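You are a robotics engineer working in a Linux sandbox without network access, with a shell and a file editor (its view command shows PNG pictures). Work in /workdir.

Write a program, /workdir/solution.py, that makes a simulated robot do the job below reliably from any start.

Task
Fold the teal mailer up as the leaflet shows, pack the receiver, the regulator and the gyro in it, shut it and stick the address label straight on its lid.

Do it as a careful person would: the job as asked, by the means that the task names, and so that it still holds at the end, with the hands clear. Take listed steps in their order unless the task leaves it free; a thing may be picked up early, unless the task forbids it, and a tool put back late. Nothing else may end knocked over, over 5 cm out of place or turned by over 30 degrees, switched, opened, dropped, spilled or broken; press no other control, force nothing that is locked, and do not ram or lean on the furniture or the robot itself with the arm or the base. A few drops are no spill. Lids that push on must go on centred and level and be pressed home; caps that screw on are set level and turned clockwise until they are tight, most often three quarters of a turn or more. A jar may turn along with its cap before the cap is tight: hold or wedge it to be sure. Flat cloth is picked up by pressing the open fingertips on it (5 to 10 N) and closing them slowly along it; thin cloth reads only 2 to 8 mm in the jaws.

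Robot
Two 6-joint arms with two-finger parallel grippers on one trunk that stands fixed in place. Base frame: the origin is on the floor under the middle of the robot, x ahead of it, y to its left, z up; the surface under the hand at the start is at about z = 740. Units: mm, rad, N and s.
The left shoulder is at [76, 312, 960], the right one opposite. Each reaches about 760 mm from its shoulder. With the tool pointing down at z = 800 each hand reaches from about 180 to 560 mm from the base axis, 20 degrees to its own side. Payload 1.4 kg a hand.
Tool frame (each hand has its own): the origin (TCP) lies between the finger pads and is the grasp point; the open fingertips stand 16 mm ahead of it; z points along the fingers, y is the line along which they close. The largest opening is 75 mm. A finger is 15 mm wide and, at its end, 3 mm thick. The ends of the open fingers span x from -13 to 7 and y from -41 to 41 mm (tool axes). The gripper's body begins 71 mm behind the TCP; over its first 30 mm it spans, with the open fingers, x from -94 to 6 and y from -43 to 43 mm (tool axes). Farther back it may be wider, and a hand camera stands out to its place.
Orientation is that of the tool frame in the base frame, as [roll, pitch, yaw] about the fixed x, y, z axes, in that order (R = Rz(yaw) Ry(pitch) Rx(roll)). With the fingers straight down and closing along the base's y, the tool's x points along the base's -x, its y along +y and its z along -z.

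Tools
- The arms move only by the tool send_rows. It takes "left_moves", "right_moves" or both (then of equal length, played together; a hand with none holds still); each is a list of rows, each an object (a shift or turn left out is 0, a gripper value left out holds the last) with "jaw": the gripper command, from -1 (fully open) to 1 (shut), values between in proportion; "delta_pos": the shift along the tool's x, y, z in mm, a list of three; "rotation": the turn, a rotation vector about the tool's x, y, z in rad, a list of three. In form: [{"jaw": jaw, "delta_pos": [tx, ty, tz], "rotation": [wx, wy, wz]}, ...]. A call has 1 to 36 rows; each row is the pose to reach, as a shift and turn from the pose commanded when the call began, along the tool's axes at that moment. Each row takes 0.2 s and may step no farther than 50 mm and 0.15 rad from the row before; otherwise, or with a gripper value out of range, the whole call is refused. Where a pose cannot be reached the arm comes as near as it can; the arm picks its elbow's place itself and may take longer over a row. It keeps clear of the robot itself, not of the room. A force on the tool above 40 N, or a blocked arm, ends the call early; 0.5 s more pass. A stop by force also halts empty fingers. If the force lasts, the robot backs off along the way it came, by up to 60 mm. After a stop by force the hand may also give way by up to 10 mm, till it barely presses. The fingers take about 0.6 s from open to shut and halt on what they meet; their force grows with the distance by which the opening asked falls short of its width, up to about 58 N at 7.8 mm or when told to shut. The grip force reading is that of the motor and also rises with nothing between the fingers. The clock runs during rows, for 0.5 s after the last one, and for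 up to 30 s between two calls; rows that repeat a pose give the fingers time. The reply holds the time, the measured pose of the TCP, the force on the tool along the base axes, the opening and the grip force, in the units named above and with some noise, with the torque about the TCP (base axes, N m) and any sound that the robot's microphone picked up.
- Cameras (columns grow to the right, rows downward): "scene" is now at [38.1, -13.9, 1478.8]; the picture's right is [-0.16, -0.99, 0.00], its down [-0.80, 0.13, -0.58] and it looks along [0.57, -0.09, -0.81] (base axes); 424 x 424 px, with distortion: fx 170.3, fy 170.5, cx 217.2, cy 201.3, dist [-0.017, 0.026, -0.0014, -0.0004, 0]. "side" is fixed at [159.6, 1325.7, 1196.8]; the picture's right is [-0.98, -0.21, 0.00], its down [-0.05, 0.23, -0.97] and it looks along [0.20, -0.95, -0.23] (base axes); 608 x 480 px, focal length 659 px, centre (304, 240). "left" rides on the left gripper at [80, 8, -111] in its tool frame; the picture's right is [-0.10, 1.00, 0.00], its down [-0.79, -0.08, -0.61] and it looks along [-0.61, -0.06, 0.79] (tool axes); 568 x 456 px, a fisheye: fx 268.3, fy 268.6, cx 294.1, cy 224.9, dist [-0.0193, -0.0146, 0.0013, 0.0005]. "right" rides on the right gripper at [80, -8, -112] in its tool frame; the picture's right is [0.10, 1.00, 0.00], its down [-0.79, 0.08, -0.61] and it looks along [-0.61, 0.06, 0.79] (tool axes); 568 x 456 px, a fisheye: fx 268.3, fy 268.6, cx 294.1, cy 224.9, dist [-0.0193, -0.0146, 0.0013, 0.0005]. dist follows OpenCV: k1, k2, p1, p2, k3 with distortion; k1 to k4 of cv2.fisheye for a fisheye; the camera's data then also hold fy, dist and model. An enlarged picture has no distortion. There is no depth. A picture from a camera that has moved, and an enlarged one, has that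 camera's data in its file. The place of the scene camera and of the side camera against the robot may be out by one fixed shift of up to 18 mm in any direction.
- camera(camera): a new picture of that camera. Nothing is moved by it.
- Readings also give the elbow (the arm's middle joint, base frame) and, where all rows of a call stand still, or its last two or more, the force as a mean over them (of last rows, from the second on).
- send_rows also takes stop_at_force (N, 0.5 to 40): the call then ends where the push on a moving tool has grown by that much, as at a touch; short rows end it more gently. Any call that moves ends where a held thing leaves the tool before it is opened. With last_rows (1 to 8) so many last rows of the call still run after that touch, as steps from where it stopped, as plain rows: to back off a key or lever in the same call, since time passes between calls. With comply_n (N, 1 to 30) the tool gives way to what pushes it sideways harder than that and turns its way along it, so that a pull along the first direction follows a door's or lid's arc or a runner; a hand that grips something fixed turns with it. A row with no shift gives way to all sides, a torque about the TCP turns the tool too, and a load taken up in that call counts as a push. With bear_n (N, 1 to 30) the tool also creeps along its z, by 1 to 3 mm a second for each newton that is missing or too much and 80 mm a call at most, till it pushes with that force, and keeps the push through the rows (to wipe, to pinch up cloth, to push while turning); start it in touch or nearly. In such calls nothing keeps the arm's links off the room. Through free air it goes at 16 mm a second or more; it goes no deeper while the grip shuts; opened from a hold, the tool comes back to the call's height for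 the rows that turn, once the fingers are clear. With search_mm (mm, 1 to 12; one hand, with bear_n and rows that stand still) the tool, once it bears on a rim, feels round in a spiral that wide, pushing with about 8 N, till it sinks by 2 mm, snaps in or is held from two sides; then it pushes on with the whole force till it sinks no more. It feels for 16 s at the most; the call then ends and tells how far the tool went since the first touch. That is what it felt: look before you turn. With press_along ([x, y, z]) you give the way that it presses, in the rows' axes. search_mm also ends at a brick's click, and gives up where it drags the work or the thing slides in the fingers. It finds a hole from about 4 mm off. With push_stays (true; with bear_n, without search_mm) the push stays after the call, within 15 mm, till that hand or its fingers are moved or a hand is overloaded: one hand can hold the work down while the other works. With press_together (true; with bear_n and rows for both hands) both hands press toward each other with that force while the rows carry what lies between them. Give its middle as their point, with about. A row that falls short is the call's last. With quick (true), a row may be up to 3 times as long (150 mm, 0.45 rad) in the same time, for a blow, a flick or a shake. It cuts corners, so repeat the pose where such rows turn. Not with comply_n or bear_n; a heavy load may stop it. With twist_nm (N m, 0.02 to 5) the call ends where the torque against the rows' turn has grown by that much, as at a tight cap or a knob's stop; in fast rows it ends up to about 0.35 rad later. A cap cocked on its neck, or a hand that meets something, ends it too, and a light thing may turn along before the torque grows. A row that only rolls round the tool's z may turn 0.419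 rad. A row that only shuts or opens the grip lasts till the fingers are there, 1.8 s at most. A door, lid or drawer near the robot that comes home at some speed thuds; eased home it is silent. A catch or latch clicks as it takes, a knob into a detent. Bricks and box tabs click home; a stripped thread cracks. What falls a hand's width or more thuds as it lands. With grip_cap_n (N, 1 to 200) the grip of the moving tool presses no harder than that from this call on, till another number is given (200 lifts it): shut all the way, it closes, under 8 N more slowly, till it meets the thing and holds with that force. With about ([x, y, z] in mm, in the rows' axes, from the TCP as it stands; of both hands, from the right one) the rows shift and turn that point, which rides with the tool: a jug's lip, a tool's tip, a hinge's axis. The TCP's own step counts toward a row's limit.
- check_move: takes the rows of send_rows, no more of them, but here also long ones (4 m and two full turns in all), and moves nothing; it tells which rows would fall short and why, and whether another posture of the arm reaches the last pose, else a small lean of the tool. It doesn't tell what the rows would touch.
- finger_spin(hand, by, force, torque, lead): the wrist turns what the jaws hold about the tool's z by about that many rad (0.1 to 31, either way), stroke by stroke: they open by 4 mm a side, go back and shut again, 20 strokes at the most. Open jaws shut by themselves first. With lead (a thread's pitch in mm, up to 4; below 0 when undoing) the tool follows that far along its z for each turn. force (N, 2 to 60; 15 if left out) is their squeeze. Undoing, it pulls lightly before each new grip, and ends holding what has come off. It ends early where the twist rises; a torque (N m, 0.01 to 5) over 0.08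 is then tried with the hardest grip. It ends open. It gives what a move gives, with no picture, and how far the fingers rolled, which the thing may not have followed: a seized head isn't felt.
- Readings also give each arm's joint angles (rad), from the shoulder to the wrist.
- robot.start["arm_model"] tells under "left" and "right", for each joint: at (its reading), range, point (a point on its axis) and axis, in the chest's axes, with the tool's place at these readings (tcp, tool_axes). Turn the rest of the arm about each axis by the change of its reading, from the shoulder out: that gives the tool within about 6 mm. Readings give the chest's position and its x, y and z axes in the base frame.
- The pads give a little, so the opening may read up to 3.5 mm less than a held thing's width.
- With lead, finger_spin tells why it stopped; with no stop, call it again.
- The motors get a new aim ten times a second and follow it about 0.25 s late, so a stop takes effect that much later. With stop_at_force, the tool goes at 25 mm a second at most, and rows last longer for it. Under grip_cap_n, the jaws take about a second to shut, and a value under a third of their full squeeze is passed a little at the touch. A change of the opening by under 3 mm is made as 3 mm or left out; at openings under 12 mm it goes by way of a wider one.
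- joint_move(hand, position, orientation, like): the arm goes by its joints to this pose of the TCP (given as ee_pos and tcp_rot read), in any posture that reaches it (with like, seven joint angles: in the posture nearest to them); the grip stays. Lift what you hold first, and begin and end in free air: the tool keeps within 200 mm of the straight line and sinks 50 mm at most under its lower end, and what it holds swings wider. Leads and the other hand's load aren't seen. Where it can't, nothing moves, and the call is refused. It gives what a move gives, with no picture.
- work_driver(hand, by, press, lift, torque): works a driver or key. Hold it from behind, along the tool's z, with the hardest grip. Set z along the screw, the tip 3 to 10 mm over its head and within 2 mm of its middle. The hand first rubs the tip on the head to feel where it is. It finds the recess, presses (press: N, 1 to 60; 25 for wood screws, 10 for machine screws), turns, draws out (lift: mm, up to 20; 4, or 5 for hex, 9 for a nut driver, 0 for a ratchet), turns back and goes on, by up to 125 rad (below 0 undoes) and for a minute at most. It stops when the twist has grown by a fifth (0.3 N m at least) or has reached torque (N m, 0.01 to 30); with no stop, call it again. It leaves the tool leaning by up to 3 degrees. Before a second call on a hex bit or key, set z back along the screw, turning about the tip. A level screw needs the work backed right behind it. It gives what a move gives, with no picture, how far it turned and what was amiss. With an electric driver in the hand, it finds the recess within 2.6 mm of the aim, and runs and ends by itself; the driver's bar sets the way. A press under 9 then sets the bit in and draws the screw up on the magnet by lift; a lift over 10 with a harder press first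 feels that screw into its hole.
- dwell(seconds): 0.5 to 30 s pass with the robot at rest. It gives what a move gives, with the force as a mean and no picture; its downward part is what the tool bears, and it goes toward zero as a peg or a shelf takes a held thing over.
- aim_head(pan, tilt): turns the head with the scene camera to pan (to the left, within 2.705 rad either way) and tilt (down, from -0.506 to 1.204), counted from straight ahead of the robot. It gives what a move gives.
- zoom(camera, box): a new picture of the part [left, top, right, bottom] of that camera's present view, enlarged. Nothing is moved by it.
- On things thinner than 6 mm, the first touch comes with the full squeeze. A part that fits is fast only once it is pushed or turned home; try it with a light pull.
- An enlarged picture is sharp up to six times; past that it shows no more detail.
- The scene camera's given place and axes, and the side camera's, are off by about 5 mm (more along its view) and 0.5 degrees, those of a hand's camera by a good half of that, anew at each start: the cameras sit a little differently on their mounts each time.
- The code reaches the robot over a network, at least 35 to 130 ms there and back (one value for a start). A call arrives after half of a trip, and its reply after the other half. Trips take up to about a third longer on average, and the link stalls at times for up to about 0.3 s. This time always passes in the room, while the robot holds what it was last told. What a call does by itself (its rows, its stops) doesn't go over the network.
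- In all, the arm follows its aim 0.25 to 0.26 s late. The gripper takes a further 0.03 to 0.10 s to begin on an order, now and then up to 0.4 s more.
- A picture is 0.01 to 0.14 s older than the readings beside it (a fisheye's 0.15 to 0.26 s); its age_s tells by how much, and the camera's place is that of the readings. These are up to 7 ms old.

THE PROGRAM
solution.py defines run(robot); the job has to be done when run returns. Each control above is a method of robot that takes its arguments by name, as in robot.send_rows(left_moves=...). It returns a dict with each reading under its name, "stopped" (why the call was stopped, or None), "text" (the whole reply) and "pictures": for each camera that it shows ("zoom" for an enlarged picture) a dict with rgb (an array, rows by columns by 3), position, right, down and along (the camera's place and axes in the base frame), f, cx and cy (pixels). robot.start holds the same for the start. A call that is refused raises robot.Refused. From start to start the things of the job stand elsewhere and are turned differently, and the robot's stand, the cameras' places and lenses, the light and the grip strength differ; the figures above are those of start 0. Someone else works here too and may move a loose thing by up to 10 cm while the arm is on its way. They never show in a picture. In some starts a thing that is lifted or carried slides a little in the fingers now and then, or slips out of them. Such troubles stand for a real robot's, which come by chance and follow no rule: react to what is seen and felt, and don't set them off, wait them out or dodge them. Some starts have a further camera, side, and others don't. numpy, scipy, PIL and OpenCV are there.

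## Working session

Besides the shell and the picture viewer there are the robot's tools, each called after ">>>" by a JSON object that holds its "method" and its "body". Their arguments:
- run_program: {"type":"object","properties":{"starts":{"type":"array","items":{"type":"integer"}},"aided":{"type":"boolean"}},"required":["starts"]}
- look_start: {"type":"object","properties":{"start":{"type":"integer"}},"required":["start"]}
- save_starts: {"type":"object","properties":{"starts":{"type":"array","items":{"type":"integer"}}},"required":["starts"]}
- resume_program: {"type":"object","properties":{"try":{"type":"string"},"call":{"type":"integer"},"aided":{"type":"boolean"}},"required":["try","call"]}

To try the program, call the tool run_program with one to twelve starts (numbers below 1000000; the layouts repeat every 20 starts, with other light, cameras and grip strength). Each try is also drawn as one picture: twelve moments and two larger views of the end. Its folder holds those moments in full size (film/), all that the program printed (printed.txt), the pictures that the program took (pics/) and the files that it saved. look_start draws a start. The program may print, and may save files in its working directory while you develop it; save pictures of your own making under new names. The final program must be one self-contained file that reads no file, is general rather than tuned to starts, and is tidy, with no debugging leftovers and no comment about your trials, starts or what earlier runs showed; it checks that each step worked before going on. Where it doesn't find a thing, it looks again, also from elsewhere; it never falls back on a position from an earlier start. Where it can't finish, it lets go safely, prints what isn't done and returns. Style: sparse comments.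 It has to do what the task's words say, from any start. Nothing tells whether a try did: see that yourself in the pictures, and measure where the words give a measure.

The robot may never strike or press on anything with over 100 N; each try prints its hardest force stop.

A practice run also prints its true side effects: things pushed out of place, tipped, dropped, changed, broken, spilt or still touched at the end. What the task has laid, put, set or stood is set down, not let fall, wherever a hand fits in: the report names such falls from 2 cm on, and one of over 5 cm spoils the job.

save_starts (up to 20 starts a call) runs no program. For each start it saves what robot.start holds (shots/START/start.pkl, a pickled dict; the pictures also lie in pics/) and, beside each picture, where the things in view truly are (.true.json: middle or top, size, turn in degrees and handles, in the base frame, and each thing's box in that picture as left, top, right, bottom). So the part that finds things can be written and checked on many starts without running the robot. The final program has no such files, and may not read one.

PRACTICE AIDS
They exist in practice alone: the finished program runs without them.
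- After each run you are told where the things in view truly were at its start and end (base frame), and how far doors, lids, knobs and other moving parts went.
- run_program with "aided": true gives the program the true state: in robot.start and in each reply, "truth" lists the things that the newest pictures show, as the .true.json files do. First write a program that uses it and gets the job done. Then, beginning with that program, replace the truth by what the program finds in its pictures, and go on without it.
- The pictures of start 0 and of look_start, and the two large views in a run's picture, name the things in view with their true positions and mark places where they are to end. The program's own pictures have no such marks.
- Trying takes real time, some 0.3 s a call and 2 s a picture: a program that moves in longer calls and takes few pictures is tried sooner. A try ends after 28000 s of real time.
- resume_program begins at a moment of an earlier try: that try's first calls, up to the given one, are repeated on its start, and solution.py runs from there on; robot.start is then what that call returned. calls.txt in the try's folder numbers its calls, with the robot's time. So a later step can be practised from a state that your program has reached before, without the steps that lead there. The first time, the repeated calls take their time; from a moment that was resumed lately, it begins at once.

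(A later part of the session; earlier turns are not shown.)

```bash
cd /workdir; sed -n 1,330p dev/steps.py
```

```text
class Job(Base):
    def press(self, s, p, R, jaw, force, via=(), work=None):
        """Brings the holding hand down on a point and has it press there."""
        p = V(*p) - corner(R, -UP)
        self.go(s, work, [at(F=FREE), *via, at(p + UP * 28, R, jaw), at(p + UP * 11)])
        self.go(s, hold=[at(p - UP), at(F=-force * UP)], speed=16)

    def off(self, s, height):
        """The holding hand's place, lifted to this height."""
        return at(self.tip(s, 1) * V(1, 1, 0) + UP * height)

    def pry(self, s, panel, edge, R, width, push, lift, top):
        """Stands one finger pad against a flap's edge, pushes toward its crease and rises till it stays up."""
        out = V(*PANELS[panel][2], 0)
        lead = -width / 2 * R[:, 1] * np.sign(R[:, 1] @ out) + UP * 5 * abs(R[2, 0])
        start = V(*edge) + lead + 9 * out
        self.go(s, [at(start + UP * 36, R, jaw_for(width)), at(start + UP * 11)])
        self.settle(self.hands(s)[0])
        self.go(s, [at(start - UP), at(F=-2 * UP), at(V(*edge) + lead - UP, F=-1.5 * out - 2 * UP)], speed=13)
        brace = lambda f: at(F=0.5 * f * out - 18 * UP)
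        ramp = np.linspace(2, push, 5)
        way = [at(F=-f * out - 3 * UP) for f in ramp]
        for a in np.linspace(0, top, 8)[1:]:
            along, across = out * cosd(a) + UP * sind(a), UP * cosd(a) - out * sind(a)
            way.append(at(folded(panel, edge, {panel: a}) + lead, F=lift * min(a / 14, 1) * across - push * along))
        self.go(s, way, [brace(f) for f in ramp], speed=30)
        self.st(s, 'pried')  #D
        back = folded(panel, edge, {panel: top / 2}) + lead
        self.go(s, [at(back, F=FREE), at(back + 10 * out + 25 * UP)], brace(0), speed=80)
        self.st(s, 'free')  #D

    def choose_start(self):
        """The side to begin on, and the place nearest to the blank's own where both hands work on it with ease."""
        O, M, taken, best = self.O, self.M, cKDTree(np.vstack([self.taken, UP])), (np.inf,)
        outline = np.vstack([P[0, ::5] for P in CARDS.values()])
        work, hold = [at((110, 183, 48), PRY), self.grip(70)], [at((-68, 165, 30), PIN), at((-70, 0, 0), HOLD)]
        moves = product(range(-120, 31, 30), range(-90, 91, 30), range(-36, 37, 12), (1, -1))
        for toll, dx, dy, spin, s in sorted((np.hypot(x, y) / 20 + abs(a) / 6 + 4 * any((x, y, a)), x, y, a, s) for x, y, a, s in moves):
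            if toll > best[0]:
                break
            self.O, self.M = O + V(dx, dy, 0), rz(np.radians(spin)) @ M
            room = taken.query(self.O + outline @ self.M.T)[0].min() if toll else 99
            beside = taken.query(self.O + self.M @ V(175 * s, 183, 0))[0]
            lack = V(12 - room, 40 - beside, self.edge + 60 - self.O[0], *(25 - V(*self.ease(s, work, hold))))
            best = min(best, (toll + (np.maximum(lack, 0) ** 2).sum() / 15, s, self.O.tolist(), spin))
        self.O, self.M = O, M
        print('start', best)  #D
        return best[1], V(*best[2]), rz(np.radians(best[3])) @ M

    def glide(self, s, O, M, work, hold, **extra):
        """Takes the mailer's frame to a new place, with both hands riding along."""
        O0, M0, spin, ways = self.O, self.M, turn_of(self.M.T @ M), {h: [] for h in self.hands(s)}
        for t in np.linspace(0, 1, 5)[1:]:
            self.O, self.M = O0 + (O - O0) * t, M0 @ turn(spin * t)
            for way, pose in zip(ways.values(), (work, hold)):
                way.append(self.world(s, pose))
        self.move(ways, **extra)

    def drag(self, O, M, spot):
        """Both hands press on the mailer and slide it."""
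        def both(*way, **extra):
            self.go(1, list(way), [mirrored(w) for w in way], **extra)
        p = V(*spot) - corner(DRAG, -UP)
        hover = at(p + UP * 60, DRAG, SHUT)
        self.fly(1, hover, mirrored(hover))
        both(at(p + UP * 11))
        both(at(p - UP), at(F=-4 * UP), speed=16)
        pulls = [at(p - UP, DRAG, F=1.8 * self.M.T @ unit(O + M @ (p * V(s, 1, 0)) - self.O - self.M @ (p * V(s, 1, 0))) - 4 * UP) for s in (1, -1)]
        self.glide(1, O, M, pulls[0], at(*mirrored(pulls[0])[:3], pulls[1][3]), speed=50)
        self.st(1, 'dragged', True)  #D
        both(at(F=-2 * UP), at(F=FREE), hover, speed=100)

    def pinch_wing(self, s):
        self.fly(s, at((115, 140, 70), PRY, jaw_for(60)), at((-80, 125, 70), PIN, OPEN))
        self.press(s, (-68, 165, CARD), PIN, OPEN, 18)
        self.pry(s, 'wing+', (135.4, 183, 0), PRY, 60, 12, 4, 52)
        L = self.grip(0)[1]
        low = V(124, 184, 3) + 30 * L[:, 1] * np.sign(L[2, 1])
        self.go(s, [at(low + V(30, 0, 35), L), at(low + V(30, 0, 0))], speed=100)
        self.go(s, [at(low), self.grip(0), at(jaw=SHUT)], speed=50, grip_cap_n=20)
        self.st(s, 'pinch')  #D
        need(self.pinches(s), 'pinch missed')

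    def grip(self, back, front=0, across=0, along=0):
        """The pose of the hand that pinches the wing, with the base tipped up about the front crease."""
        B, c, a = rx(np.radians(front)), V(0, -FRONT, 0), back + front
        Q, t = fold({'back': back, 'wing+': np.interp(a, (80, 110), (55, 30))})['wing+']
        R = B @ Q @ rz(np.radians(min(a * 0.75 - 15, 54))) @ ori((-1, 0, 0), (0, -1, 0))
        return at(c + B @ (Q @ V(121, 184, CARD / 2) + t - c) + 10 * R[:, 2], R, F=rx(np.radians(a)) @ V(0, along, across))

    def lift_lid(self, s):
        self.press(s, (-70, 0, CARD), HOLD, SHUT, 16, [self.off(s, 28)])
        self.go(s, [self.grip(a, 0, 3) for a in np.linspace(0, 70, 7)[1:]], speed=80)
        self.wait(2)
        self.st(s, 'top')  #D
        self.go(s, [self.grip(a) for a in (60, 50, 40)], speed=90)
        self.go(s, hold=[at(F=FREE), self.off(s, 30)])
        self.st(s, 'rest')  #D

    def first_folds(self, s, O):
        """Breaks the long creases, and on the way carries the blank by its wing to where it is folded."""
        self.pinch_wing(s)
        self.lift_lid(s)
        self.glide(s, O, SQUARE, self.grip(40), at((-130, -40, 70), HOLD), speed=70)
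        self.st(s, 'carried')  #D
        self.angles = {'back': 40, 'wing' + TAG[s]: 55}
        self.locate('back')
        self.st(s, 'located')  #D
        self.break_front(s)

    def break_front(self, s):
        self.press(s, (40, -76, CARD), lean(0.45, 0.46, 180), SHUT, 17, work=self.grip(40))
        self.go(s, [self.grip(a, 0, 3, -np.interp(a, (40, 70), (1, 4))) for a in np.linspace(40, 98, 7)[1:]], speed=80)
        self.wait(3)
        self.st(s, 'upright')  #D
        self.go(s, [self.grip(a) for a in (84, 70, 56)] + [self.grip(54, f, 0.5, 2.5) for f in range(10, 61, 10)], speed=80)
        self.wait(4)
        self.st(s, 'top')  #D
        self.go(s, [self.grip(58, 46, 0.7), self.grip(56, 35), at(jaw=OPEN), at()], speed=80)
        self.go(s, [at(self.tip(s) - 55 * self.grip(56, 35)[1][:, 2]), at(jaw=SHUT)], grip_cap_n=200)
        self.go(s, hold=[at(F=FREE), at((40, -74, 20))], speed=15)
        self.go(s, at((170, -40, 150), ori((-1, 0.35, -1), (1, -1, 0))), [at((30, -75, 60)), at((-170, -40, 150))])
        self.st(s, 'free')  #D

    def crease_front(self, rest):
        R = lean(-0.9, 0.08, -4)

        def push(a, force=0, gap=0):
            edge = folded('front', (34, -119.3, 0), {'front': a})
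            face = folded('front', (34, -np.interp(a, (90, 135), (96, 104)), 0), {'front': a})
            tip = edge - UP * min(20, edge[2] - 8) if a < 85 else face
            way = V(-0.1, sind(max(a, 90)), min(cosd(a), 0.2 * cosd(a)))
            return at(tip + V(0, 37.5 - gap, 4), R, OPEN, force * way)
        start = push(rest, 0, 11)[0]
        self.press(1, (-55, 30, CARD), lean(0.55, 0, 180), jaw_for(30), 20, work=[at(start + UP * 60, R, OPEN), at(start + UP * 25)])
        self.go(1, at(start), speed=40)
        angles = np.linspace(rest, 138, 11)
        force = np.interp(angles, (rest, 50, 80, 95, 120, 138), (1, 3, 4.2, 5.5, 6.5, 9))
        self.go(1, [push(*af) for af in zip(angles, force)], [at(F=(0, -0.3 * f, -20)) for f in force], speed=40)
        self.wait(3)
        self.st(1, 'over')  #D
        self.go(1, [push(120, 4), push(100, 1), push(84), push(68), at(push(68)[0] + V(30, 0, 60))], at(F=(0, 0, -20)), speed=90)
        self.st(1, 'free')  #D

    def on_lid(self, a, force=0, y=238, clear=0, drag=0):
        """The shut fingers behind the back wall or the lid, with the wall at this angle."""
        R = ori(blend(a, (50, 90, 122), [(-1, 0.48, -0.6), (-1, 0.1, -0.8), (-0.8, -0.2, -1)]), (0, -1, 0))
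        panel = 'tuck' if y > TUCK else 'lid' if y > LID else 'back'
        p, R, jaw, F = behind(panel, (np.interp(y, (106, 238), (36, 56)), y), {'back': a}, R, force)
        return at(p + V(clear, 0, 0), R, jaw, F - drag * force * V(0, cosd(a), sind(a)))

    def crease_back(self, rest):
        push = self.on_lid
        self.press(1, (-203, 0, CARD), lean(0.55, 0, 180), OPEN, 18, [self.off(1, 28), at((-203, 0, 40))], work=[at((160, -20, 150)), push(75, clear=100)])
        self.go(1, [push(rest - 9, clear=60), push(rest - 9)], speed=120)
        self.go(1, [push(a, np.interp(a, (rest, rest * 1.8), (0, 2.6))) for a in np.linspace(rest, 134, 10)], speed=110)
        self.st(1, 'tuck')  #D
        self.go(1, [push(133, 170 / (y - FRONT), y, drag=0.5) for y in (215, 185, 160, 140)], speed=70)
        self.st(1, 'wall')  #D
        for force in (7, 9.5, 11.5, 13.5):
            self.go(1, push(147, force, 140, drag=0.15), speed=25)
            _, y, z = self.felt(1)
            self.st(1, (force, round(np.degrees(np.arctan2(z - CARD / 2, y - FRONT)))))  #D
            if np.degrees(np.arctan2(z - CARD / 2, y - FRONT)) > 146:
                break
        self.wait(3)
        self.st(1, 'over')  #D
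        self.go(1, [push(138, 2, 140), push(122, 0, 175)] + [push(a) for a in (116, 104, 92, 79)] + [push(79, clear=100)], speed=140)
        self.st(1, 'free')  #D

    def hold_front(self, s, via=(), work=None):
        """The holding hand pinches the front wall, keeps it upright and bears on it."""
        p, R = PINCH
        self.go(s, work, [*via, at(p + V(0, -8, 55), R, OPEN)])
        self.go(s, hold=at(p + V(0, -8, 0)), speed=90)
        self.go(s, hold=[at(p, jaw=jaw_for(20)), at(jaw=SHUT), at(), at(), at(F=-15 * UP)], speed=15)
        self.st(s, 'holds', True)  #D
        need(self.pinches(s, 1), 'front wall missed')

    def stand_back(self, s):
        push = self.on_lid
        self.go(s, [at((190, 40, 170)), push(60, clear=100), push(60)])
        self.go(s, [push(75, 0.5), push(92, 1.5)], speed=110)
        self.st(s, 'stood')  #D
        self.go(s, [push(78), push(78, clear=100), at((200, 0, 170))])
        self.st(s, 'free')  #D

    def flatten_wing(self, s):
        """Pushes the pinched wing back out of the side wall's way."""
        R = lean(-0.15, 0.8, -60)

        def push(w, force=0):
            Q, t = fold({'back': 88, 'lid': np.interp(w, (-20, 10), (-12, 0)), 'wing+': w})['wing+']
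            return at(Q @ V(125, 186, CARD) + t - corner(R, -Q[:, 2]), R, SHUT, -force * Q[:, 2])
        self.go(s, [at(push(35)[0] + V(25, -45, 0), R, SHUT), at(push(35)[0] + V(0, -18, 0))])
        self.go(s, [push(w, 1.3) for w in (25, 10, -5, -20, -35)], speed=70)
        self.wait(2)
        self.st(s, 'back')  #D
        self.go(s, [push(-10), at(push(0)[0] + V(15, -50, 0))], speed=120)
        self.st(s, 'free')  #D

    def fold_ear(self, s, wall):
        keys = {'back': [(-1.15, -0.17, -86), (-1.25, -0.2, -82), (-1.7, -0.2, -87), (-2, 0.4, -100), (-1.7, 1.1, -120), (-1.25, 1.35, -146)],
                'front': [(-0.6, 0.3, 16), (-0.65, 0.4, 16), (-0.9, 0.45, 11), (-1, 0.35, 9), (-1, 0.25, 9), (-1, 0.1, 10)]}[wall]

        def push(e, force=0):
            R = lean(*blend(e, range(0, 151, 30), keys))
            return behind(wall + ' ear+', blend(e, (30, 100), [(132, 80), (127, 85)]) * (1, 1 if wall == 'back' else -1), {wall: np.interp(e, (80, 150), (87, 77 if wall == 'back' else 87)), wall + ' ear+': e}, R, force)
        start = push(-42)
        self.go(s, [at(start[0] + (V(50, 0, 55) if wall == 'back' else V(10, 0, 70)), start[1], SHUT), start])
        self.go(s, [push(e, np.interp(e, (0, 150), (1.5, 2.6))) for e in range(-26, 157, 13)], speed=70)
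        self.wait(4)
        self.st(s, wall)  #D
        self.go(s, [push(e) for e in (130, 105, 80, 65)] + [at(push(65)[0] + V(45, -10, 55))], speed=100)
        self.st(s, 'free')  #D

    def raise_side(self, s):
        self.pry(s, 'inner+', (222, 0, 0), lean(-0.14, 0.25, -90), 40, 10, 3, 70)
        R = lean(-0.45, 0.55, -90)
        edge = lambda x, z, F: at((x + 2, -4, z + 2), R, SHUT, F)
        self.go(s, [edge(245, 55, FREE), edge(241, 8, FREE)])
        way = [edge(SIDE + r * cosd(a), r * sind(a), 1.6 * V(-sind(a), 0, cosd(a))) for a, r in zip((15, 30, 45, 60, 74, 86, 97), (110, 110, 106, 100, 94, 88, 84))]
        self.go(s, [edge(232, 3, FREE), edge(208, 3, FREE)], speed=40)
        self.st(s, 'under')  #D
        self.go(s, [edge(203, 16, FREE)] + way[:3], speed=60)
        self.st(s, 'half')  #D
        self.go(s, way[3:], speed=60)
        self.st(s, 'raised')  #D

    def roll_side(self, s):
        def bend(a, r, width=66):
            R = lean(np.interp(a, (45, 120), (-0.45, -0.05)), 0.58, -90)
            top = min(a - 32, 88)
            Q, t = fold({'outer+': 90, 'top+': top, 'inner+': a - top})['inner+']
            tip = Q @ V(INNER + r, -12, 0) + t - corner(R, Q[:, 2]) * V(0, 1, 1) - 1.5 * Q[:, 2] * V(1, 0, 0)
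            force = np.interp(r, (15, 25, 40), (8, 5.6, 3.8)) * blend(a, (45, 90, 135), [(-0.8, 0, -0.6), (-0.2, 0, -1), (0.2, 0, -1)])
            return at(tip + R[:, 1] * np.sign(R[0, 1]) * width / 2, R, jaw_for(width), force)
        p, R = bend(40, 15, 0)[:2]
        self.go(s, [at(p + V(14, 0, 14), R, F=FREE), at(bend(40, 15)[0] + V(8, 0, 10), jaw=jaw_for(66))], speed=80)
        way = [bend(a, r) for a, r in ((48, 15), (62, 15), (76, 16), (90, 18), (105, 22), (120, 27), (135, 33), (148, 40))]
        self.go(s, way, [at(F=(-0.6 * w[3][0], 0, -15)) for w in way], speed=22)
        self.st(s, 'rolled')  #D
        need(self.felt(s)[2] < 45, 'not rolled')
        for attempt in range(2):
            if self.seat(s):
                return
            self.go(s, [at((90, -35, 90), lean(-0.05, 0.58, -90), jaw_for(50))])
        need(False, 'not seated')

    def seat(self, s):
        """Squeezes the rolled wall shut, drags its tabs into the slots and presses them home."""
        self.go(s, at((90, -10, 20), lean(-0.05, 0.58, -90), F=FREE), at(F=-15 * UP), speed=40)
        self.go(s, at(jaw=jaw_for(35)))
        for squeeze in range(5):
            self.go(s, [at(jaw=jaw_for(24))] * 2 + [at(jaw=SHUT)] * 3)
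            self.st(s, 'shut')  #D
            if self.width(self.hands(s)[0]) < 12.5:
                break
        if self.clicks < 2:
            self.go(s, at(jaw=SHUT), grip_cap_n=9)
            self.go(s, [at(F=-14 * UP), at((90, -10, 13))] + [at()] * 3, speed=12)
            self.st(s, 'slid')  #D
        self.go(s, [at(F=FREE), at(jaw=jaw_for(35)), at(), at(), at((90, -28, 90))], grip_cap_n=200)
        self.go(s, [at((86, -15, 90), lean(-0.1, 0.45, -60), SHUT), at((86, -8, 78))])
        self.st(s, 'let go')  #D
        self.go(s, [at((86, -6, 66)), at(F=-22 * UP), at()], speed=15)
        self.st(s, 'pressed')  #D
        self.go(s, [at(F=FREE), at((92, -20, 95))])
        return self.clicks >= 2

    def shift(self, s, y):
        """The holding hand slides the mailer along the table and sets it square."""
        self.go(s, hold=at(F=FREE))
        self.O, self.M = V(self.depth, y, TABLE), SQUARE
        self.go(s, hold=[at(*PINCH), at(), at(F=-15 * UP)], speed=70)
        self.st(s, 'shifted', True)  #D

    def let_go(self, s):
        self.go(s, hold=[at(F=FREE), at(jaw=jaw_for(30)), at(), at(self.tip(s, 1) + V(-20, 0, 60))], speed=100)
        self.go(s, hold=mirrored(at(*ASIDE, SHUT)))

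    def close_side(self, s, pinched):
        self.fold_ear(s, 'back')
        if s < 0:
            self.stand_back(s)
        self.fold_ear(s, 'front')
        if s == pinched:
            self.flatten_wing(s)
        self.see(s, 'ears')  #D
        self.clicks = 0
        self.raise_side(s)
        self.roll_side(s)

    def fold_tuck(self, s):
        """Pinches the tuck flap from the side and rolls it forward."""
        def grip(t, out=0, pull=0):
            Q, c = fold({'back': BACK, 'lid': -t / 4.2 if pull else -3, 'tuck': t})['tuck']
            R = Q @ rz(np.radians(26)) @ ori((-1, 0, 0), (0, -1, 0))
            return at(Q @ V(58, TUCK + 33, CARD / 2) + c - out * R[:, 2], R, F=(0, pull, 0))
        self.go(s, [at((180, 30, 200), lean(-1.15, 0.1, -10), OPEN), grip(0, 60)])
        self.go(s, [grip(0), at(jaw=SHUT), at(), at()], speed=90, grip_cap_n=20)
        self.st(s, 'pinch')  #D
        need(self.pinches(s), 'pinch missed')
        self.go(s, [grip(t, pull=0.4 + t / 90) for t in np.linspace(0, 108, 9)[1:]])
        self.wait(3)
        self.st(s, 'over')  #D
        self.go(s, [grip(88, pull=0.7), grip(60), at(jaw=jaw_for(24)), at(), grip(60, 70)], grip_cap_n=200)
        self.st(s, 'free')  #D

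    def twist_wing(self, s):
        """Pinches a wing and twists it forward."""
        def grip(w, out=0, jaw=None):
            Q, c = fold({'back': BACK, 'wing+': w})['wing+']
            R = Q @ rz(np.radians(38)) @ ori((-1, 0, 0), (0, -1, 0))
            return at(Q @ V(114, 178, CARD / 2) + c - out * R[:, 2], R, jaw)
        self.go(s, [at((200, 20, 170), lean(-1.2, 0.2, -15)), grip(0, 60, OPEN)])
        self.go(s, [grip(0), at(jaw=SHUT), at(), at()], speed=90, grip_cap_n=20)
        self.st(s, 'pinch')  #D
        need(self.pinches(s), 'pinch missed')
        self.go(s, [grip(w) for w in np.linspace(0, 113, 8)[1:]])
        self.wait(2)
        self.st(s, 'over')  #D
        self.go(s, [grip(w) for w in (95, 78, 60)] + [at(jaw=jaw_for(30)), at(), grip(60, 60)], grip_cap_n=200)
        self.st(s, 'free')  #D

    def squeeze_wing(self, s):
        """Folds a wing flat against the lid, so that it stays square to it."""
        R = lean(-2.25, 0, 0)
        fork = lambda x, near, far, F=FREE: at((x, (near + far) / 2, 126), R, jaw_for(far - near), F)
        self.go(s, [at((140, 40, 160), R, jaw_for(56)), fork(114, 24, 80)])
```

```bash
cd /workdir; sed -n 330,650p dev/steps.py
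```

```text
        self.go(s, [at((140, 40, 160), R, jaw_for(56)), fork(114, 24, 80)])
        self.go(s, [fork(100, 24, 80), fork(85, 24, 78, (-2.5, 0, 0)), fork(72, 25, 68, (-3, 0, 0)), fork(56, 30, 64, (-1.5, 0, 0))], speed=35)
        self.st(s, 'swept')  #D
        self.go(s, [fork(50, 38, 61), at((48, 57, 126), jaw=SHUT), at(), at()], speed=35, grip_cap_n=8)
        self.wait(3)
        self.st(s, 'over')  #D
        self.go(s, [fork(50, 30, 66), fork(70, 15, 72), fork(100, 15, 75), at((160, 30, 150), lean(-1.5, 0.1, -10))], speed=80, grip_cap_n=200)
        self.st(s, 'free')  #D

    def shut_lid(self, s):
        """One hand backs the box; the other straddles lid and tuck flap and steers them in."""
        def straddle(l, t, gap=0, load=1.0):
            (P, a), (Q, b) = (fold({'back': 90, 'lid': l, 'tuck': t})[n] for n in ('lid', 'tuck'))
            R = rx(np.radians(0.6 * l - 4)) @ lean(np.interp(l, (10, 65), (-1.1, -0.6)), 0, 0)
            span = R[:, 1] * np.sign(R[1, 1])
            near = Q @ V(-10, TUCK + np.interp(l, (15, 60), (35, 31)), 0) + b - corner(R, Q[:, 2]) * V(0, 1, 1) + 3 * span * (span @ Q[:, 2] > 0)
            width = gap + (P @ V(0, TUCK, 0) + a - near) @ P[:, 2] / (span @ P[:, 2])
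            bend = (36 + 1.9 * (t - 58)) / 35
            force = bend * Q[:, 2] + (l > 9) * (np.interp(l, (14, 30), (170, 290)) - bend * (35 + 109 * cosd(t))) / 90 * P[:, 2]
            return at(near + span * width / 2, R, jaw_for(width), load * force)
        stop = behind('back', (-30, 104), {'back': 90}, ori((0.78, -0.1, -0.6), (0, -1, 0)))
        start = straddle(-3, 57, 24, 0)
        self.go(s, [at(start[0] + V(90, 0, 40), *start[1:]), at(start[0] + V(8, 2, 14))],
                [at(stop[0] + V(-100, 22, 50), stop[1], SHUT), at(stop[0] + V(0, 16, 0))])
        self.go(s, start, stop, speed=30)
        self.st(s, 'start', True)  #D
        for way in (((4, 66, 16), (7, 80, 12), (7, 95, 8), (7, 108, 3)), ((14, 108), (26, 108), (38, 108), (50, 108)), ((62, 108),), ((72, 107),)):
            self.settle(self.hands(s)[0])
            self.go(s, [straddle(*w) for w in way], [at(F=(0, min(-straddle(*w)[3][1], 0), 0)) for w in way], speed=35)
            self.st(s, (way[-1], straddle(*way[-1])[3].round(1)), True)  #D

        def press(l, tilt, width, force):
            R = rx(np.radians(tilt)) @ lean(-0.6, 0, 0)
            P, a = fold({'back': 90, 'lid': l})['lid']
            tip = P @ V(-10, TUCK - 16, 0) + a - corner(R, P[:, 2]) * V(0, 1, 1)
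            return at(tip - width / 2 * R[:, 1] * np.sign(R[1, 1]), R, jaw_for(width), force * P[:, 2])
        self.go(s, press(75, 20, 36, 3.5), at(F=FREE), speed=30)
        self.st(s, 'rolled')  #D
        self.go(s, press(80, 5, 50, 3.5), speed=30)
        self.st(s, 'opened')  #D
        self.go(s, press(90, 5, 60, 4.5), speed=30)
        self.st(s, 'down')  #D
        for f in (8, 12):
            self.go(s, at(F=-f * UP))
            self.st(s, f)  #D
        self.wait(3)
        self.go(s, [at(F=FREE), at((0, -60, 130))], [at(stop[0] + V(0, 16, 0)), at(stop[0] + V(-100, 22, 50))], speed=60)
        self.st(s, 'free')  #D

    def spot(self, cam, colour, shape, centre, reach, turns=range(0, 180, 10)):
        """Looks for a solid of one colour around a place. Gives where it stands and how it is turned, or None."""
        shift, spin, score = search(cam, colour, [shape + centre], centre, reach, turns, 2)
        place = lambda x: (centre + shift + V(*x[:2], 0), rz(spin + x[2]))
        x, _, agree, share = fit(cam, colour, lambda x: [place(x)[0] + shape @ place(x)[1].T], (4, 4, 0.15), 6)
        print('  spot', colour, place(x)[0], np.degrees(spin + x[2]).round(1), round(score, 2), agree, round(share, 2))  #D
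        if score > 0.5 and agree > 15 and share > 0.6:
            return place(x)

    def seek(self, colour, shape, z, near, **extra):
        """Looks around a likely place first, then all over the table, then with the hands' cameras."""
        side = np.sign(near[1] - 1)
        for x, y, reach in ((*near[:2], 130), (450, 300 * side, 260), (450, 0, 260), (450, -300 * side, 260)):
            found = self.spot(self.scene_view(V(x, y, z), reach + 50), colour, shape, V(x, y, z), reach, **extra)
            if found:
                return found
        for y in (330, 150):
            self.pair(V(400, 0, TABLE), (y, -20, 200), lean(-0.2, 0.4, -90))
            self.wait(0.5)
            for h, s in SIGN.items():
                found = self.spot(self.hand_view(h), colour, shape, V(420, -s * (y - 30), z), 220, **extra)
                if found:
                    return found

    def pick(self, name, p, P):
        """Takes a part across its width, the fingers leaning as they have to in the box. Gives the side and the lean."""
        colour, size, _ = PARTS[name]
        s = -1 if p[1] > self.O[1] - 60 else 1
        h = self.hands(s)[0]

        def toll(flip, pitch, roll):
            R = P @ rz(np.radians(flip)) @ rx(np.radians(roll)) @ ry(-np.radians(pitch)) @ ori(-UP, (-1, 0, 0))
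            ease = min(self.arm[h].ease(p + UP * z, R) for z in (0, 60))
            return (abs(pitch - 31) / 7) ** 1.5 + (abs(roll) / 6) ** 1.5 + max(21 - ease, 0) ** 2 / 6, pitch, R.tolist()
        for _ in range(4):
            _, pitch, R = min(toll(*o) for o in product((0, 180), range(-11, 46, 7), range(-18, 19, 6)))
            self.move({h: [(self.aim(h)[0] * V(1, 1, 0) + UP * (TABLE + 110),)]})
            self.travel({h: (p + UP * 70, V(*R), jaw_for(size[1] + 26))})
            self.move({h: [(p + UP * 36,)]})
            self.settle(h)
            self.wait(0.5)
            found = self.spot(self.hand_view(h), colour, block(*size), p, 120)
            if not found:
                return None
            (p, P), before = found, (p, P)
            spin = (turn_of(P @ before[1].T)[2] + np.pi / 2) % np.pi - np.pi / 2
            if np.linalg.norm(p - before[0]) < 20 and abs(spin) < 0.2:
                break
        self.move({h: [(p + UP * 24, rz(spin) @ V(*R)), (p + UP * 4,)]}, speed=40)
        self.move({h: [at(jaw=SHUT)] + [at()] * 4}, grip_cap_n=15 if pitch > 15 else 8)
        self.st(s, ('grip', pitch))  #D
        if abs(self.width(h) - size[1]) < 5 and self.move({h: [(p + UP * 45,)]}, speed=100):
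            return s, pitch
        self.move({h: [at(jaw=jaw_for(size[1] + 26)), at(), at(), (p + UP * 110,)]}, grip_cap_n=200)

    def put(self, name, s, pitch):
        _, size, x = PARTS[name]
        x, y = s * x, -1 if pitch > 15 else -6
        R, h = lean(x / 370, 0.6 if pitch > 15 else 0.5, -90), self.hands(s)[0]
        holds = lambda: self.width(h) > size[1] - 6
        if self.fly(s, at((270, -15, 60), R)) and self.go(s, [at((165, -20, 60)), at((150, -15, 100))]) and holds():
            self.locate()
            self.settle(h)
            if self.go(s, [at((x, -12, 100)), at((x, y, 60)), at((x, y, 26))], speed=100) and holds():
                self.go(s, [at((x, y, 7)), at(F=-3 * UP)], speed=18)
        self.st(s, 'down')  #D
        self.go(s, [at(F=FREE), at(jaw=jaw_for(size[1] + 7)), at(), at()], grip_cap_n=200)
        tip = self.tip(s)
        self.go(s, [at(tip + UP * 23), at(V(tip[0], tip[1] - 11, max(tip[2] + 23, 100)))], speed=70)
        self.go(s, at(*ASIDE))

    def pack(self, name):
        colour, size, x = PARTS[name]
        near = V(450, 300, 0)
        for _ in range(5):
            found = self.seek(colour, block(*size), TABLE + 4, near)
            if not found:
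                break
            near = found[0]
            if (np.abs(self.M.T @ (near - self.O)) < (72, 42, 20)).all():
                return
            held = self.pick(name, *found)
            if held:
                self.put(name, *held)
                near = self.O + self.M @ V(x, 0, 0)
            else:
                self.pair(self.O, *ASIDE)
        raise Stuck(f'the {name} is not in the mailer')

    def find_label(self):
        found = self.seek('white', LABEL, LABEL_Z, V(350, -380, 0), turns=range(-140, -39, 5))
        if not found:
            raise Stuck('the label is not in sight')
        return found

    def label_grasp(self, p, L):
        """The side, heading and slope with which a hand best takes the label's free end, and the turn that the box then needs."""
        def toll(s, heading, slope):
            arm, ease = self.arm[self.hands(s)[0]], []
            for tip, R, _, _ in self.label_way(heading, slope)[1::2]:
                M = L * V(s, 1, 1)
                ease.append(arm.ease(p + M @ tip, M @ R * V(1, s, 1)))
            q, _ = arm.solve(p, M @ R * V(1, s, 1))
            beyond = p[1] - min(k[1] for k in arm.fk(q, True)[4:6])
            spin = s * (30 - heading) * (heading < 20)
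            return ((slope - 35) / 4 + abs(heading - 30) / 30 + (spin != 0) + max(beyond - 140, 0) ** 2 / 300
                    + (np.maximum(18 - V(*ease), 0) ** 2).sum() / 20, s, heading, slope, spin)
        best = min(toll(*o) for o in product((1, -1), range(-15, 66, 5), range(35, 56, 5)))
        print('label', best)  #D
        return best[1:]

    def label_way(self, heading, slope):
        R = rz(np.radians(heading)) @ rx(-np.radians(slope)) @ ori((0, 1, 0), (-1, 0, 0))
        tip, ahead = V(np.interp(heading, (-30, 30, 60), (-15, 15, 28)), -21, 0), V(-sind(heading), cosd(heading), 0)
        return [at(tip + d, R) for d in (70 * UP - 35 * ahead, -35 * ahead, 0, V(0, -8, 10), V(0, -20, 30), V(0, -35, 60))]

    def lay(self, heading):
        """The hand's poses from holding the label over the lid, far end down, to where most of it lies flat."""
        skew = max(heading - 30, 0)
        B, (tip, R, _, _) = rz(np.radians(skew)), self.label_way(heading, 0)[2]
        tip = tip + V(4, -3, 64)
        length = B[:, 1] @ (V(-42, 33, 0) - tip)

        def pose(slope, free, up=0):
            a = np.radians(slope)
            ahead, high = (np.sin(a) / a, (1 - np.cos(a)) / a) if free < length else (np.cos(a), np.sin(a))
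            return at(tip + B @ V(0, free * (1 - ahead), free * high + up), B @ rx(-a) @ B.T @ R)
        return [pose(44, length, 32), pose(35, length, 15), pose(35, length), pose(33, length - 8), pose(32, 37)]

    def take_label(self):
        p, L = self.find_label()
        s, heading, slope, spin = self.label_grasp(p, L)
        if spin:
            self.drag(self.O, rz(np.radians(spin)) @ SQUARE, (62, 0, 65))
            self.park()
            self.locate()
        box = self.O, self.M
        way, h = self.label_way(heading, slope), self.hands(s)[0]
        self.O, self.M = p, L
        self.fly(s, at(*way[0][:2], jaw_for(44)))
        self.go(s, way[1])
        self.settle(h)
        self.go(s, at())
        self.spot(self.hand_view(h), 'white', LABEL, p, 120, range(-140, -39, 5))  #D
        self.go(s, way[2], speed=40)
        self.go(s, [at(jaw=SHUT), at(), at()])
        self.st(s, 'label')  #D
        self.go(s, way[3:], speed=25)
        self.O, self.M = box
        return s, heading

    def stick_label(self, s, heading):
        way = self.lay(heading)
        self.go(s, way[0])
        self.fly(s, hold=at((-150, 30, 150), lean(0.6, -0.1, 180), SHUT))
        self.settle(self.hands(s)[0])
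        self.go(s, way[1], speed=60)
        self.lab(s, 'over')  #D
        self.go(s, way[2:], speed=15)
        self.lab(s, 'laid')  #D
        self.go(s, hold=[at((-18, 22, 100)), at((-18, 22, 76))])
        self.go(s, hold=[at((-18, 22, 65)), at(F=-8 * UP)], speed=15)
        self.go(s, [at(self.tip(s) + 3 * UP, jaw=jaw_for(12)), at(), at()])
        back = V(sind(heading), -cosd(heading), 0)
        self.go(s, [at(self.tip(s) + back * d + UP * z) for d, z in ((14, 0), (28, 3), (50, 23))], speed=20)
        self.go(s, at(self.tip(s) + V(40, 0, 25)), [at(F=FREE), self.off(s, 85)])
        self.fly(s, at(*ASIDE, SHUT))
        self.lab(s, 'stuck')  #D
        dabs = [at(F=FREE)]
        for x, y in ((-28, 22), (28, 22), (28, -22), (0, -22), (-28, -22), (0, 0)):
            dabs += [at((x, y, 76)), at((x, y, 65)), at(F=-7 * UP), at(F=FREE), at((x, y, 76))]
        self.go(s, hold=dabs + [at((-150, 0, 150))], speed=40)
        self.lab(s, 'dabbed')  #D

    def stage(self, k):
        right, left = self.bounds if k else (0, 0)
        if k == 0:
            self.call('aim_head', pan=0, tilt=1.08)
            need(self.calibrate(), 'no calibration')
            self.park()
            self.locate()
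            self.survey()
            self.bounds = right, left = self.corridor()
            ahead = self.taken[(np.abs(self.taken[:, 1] - self.O[1]) < 90) & (self.taken[:, 0] > self.O[0]), 0].min(initial=800)
            self.depth = np.clip(ahead - 215, 370, 400)
            print('corridor', right, left, ahead, self.depth)
        if k == 1:
            goal = V(max(self.depth, 380), np.clip(0, right + 232, left - 270), TABLE)
            self.pinched, O, M = self.choose_start()
            if not np.allclose(O + M[0], self.O + self.M[0]):
                self.drag(O, M, (85, 10, CARD))
                self.locate()
                self.st(1, 'located')
            self.first_folds(self.pinched, goal)
            self.angles = {'front': 26, 'back': 45, 'wing' + TAG[self.pinched]: 27}
            self.locate('front', 'back')
            self.st(1, 'located')
            need(self.angles['front'] > 12 and self.angles['back'] > 25, 'creases')
        if k == 2:
            self.crease_front(self.angles['front'])
            self.angles['front'] = 78
            self.locate('front', 'back')
            self.st(1, 'located')
            self.crease_back(self.angles['back'])
            self.go(1, at((190, -40, 150)), [at(F=FREE), self.off(1, 40), at((-170, -40, 170))])
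            self.angles['back'] = 86
            self.locate('front', 'back')
            self.st(1, 'located')
        if k == 3:
            self.hold_front(-1)
            self.shift(-1, np.clip(0, right + 232, left - 270))
            self.locate()
            self.st(-1, 'located')
            self.close_side(-1, self.pinched)
            self.go(-1, at(*ASIDE))
            self.let_go(-1)
            self.angles.update(WALLS[-1], front=88, back=88)
            self.locate()
            self.st(1, 'located')
        if k == 4:
            self.hold_front(1)
            self.shift(1, max(0, right + 340))
            self.locate()
            self.st(1, 'located')
            self.close_side(1, self.pinched)
            self.go(1, at(*ASIDE))
            self.shift(1, max(min(0, left - 290), right + 300))
            self.let_go(1)
            self.angles = {**WALLS[1], **WALLS[-1], 'front': 89, 'back': 89}
            self.pair(self.O, *ASIDE)
            self.locate()
            self.st(1, 'located')
        if k == 5:
            for name in PARTS:
                self.pack(name)
            self.locate()
        if k == 6:
            for s in (1, -1):
                self.hold_front(s)
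                if s > 0 and self.O[1] < -15:
                    self.shift(s, max(0, right + 300))
                    self.locate()
                self.twist_wing(s)
                self.squeeze_wing(s)
                self.angles['wing' + TAG[s]] = 98
                self.see(s, 'wing')
                if s > 0:
                    self.let_go(s)
                    self.locate()
            self.fold_tuck(-1)
            self.angles['tuck'] = 57
            self.fly(-1, at(*ASIDE, SHUT))
            self.let_go(-1)
            self.locate('tuck')
            self.st(1, 'located')
        if k == 7:
            self.shut_lid(1)
            self.angles.update(lid=91, tuck=88, back=90)
            self.pair(self.O, *ASIDE)
            self.locate('lid')
            self.st(1, 'located')
        if k == 8:
            self.park()
            self.stick_label(*self.take_label())
            self.park()
```

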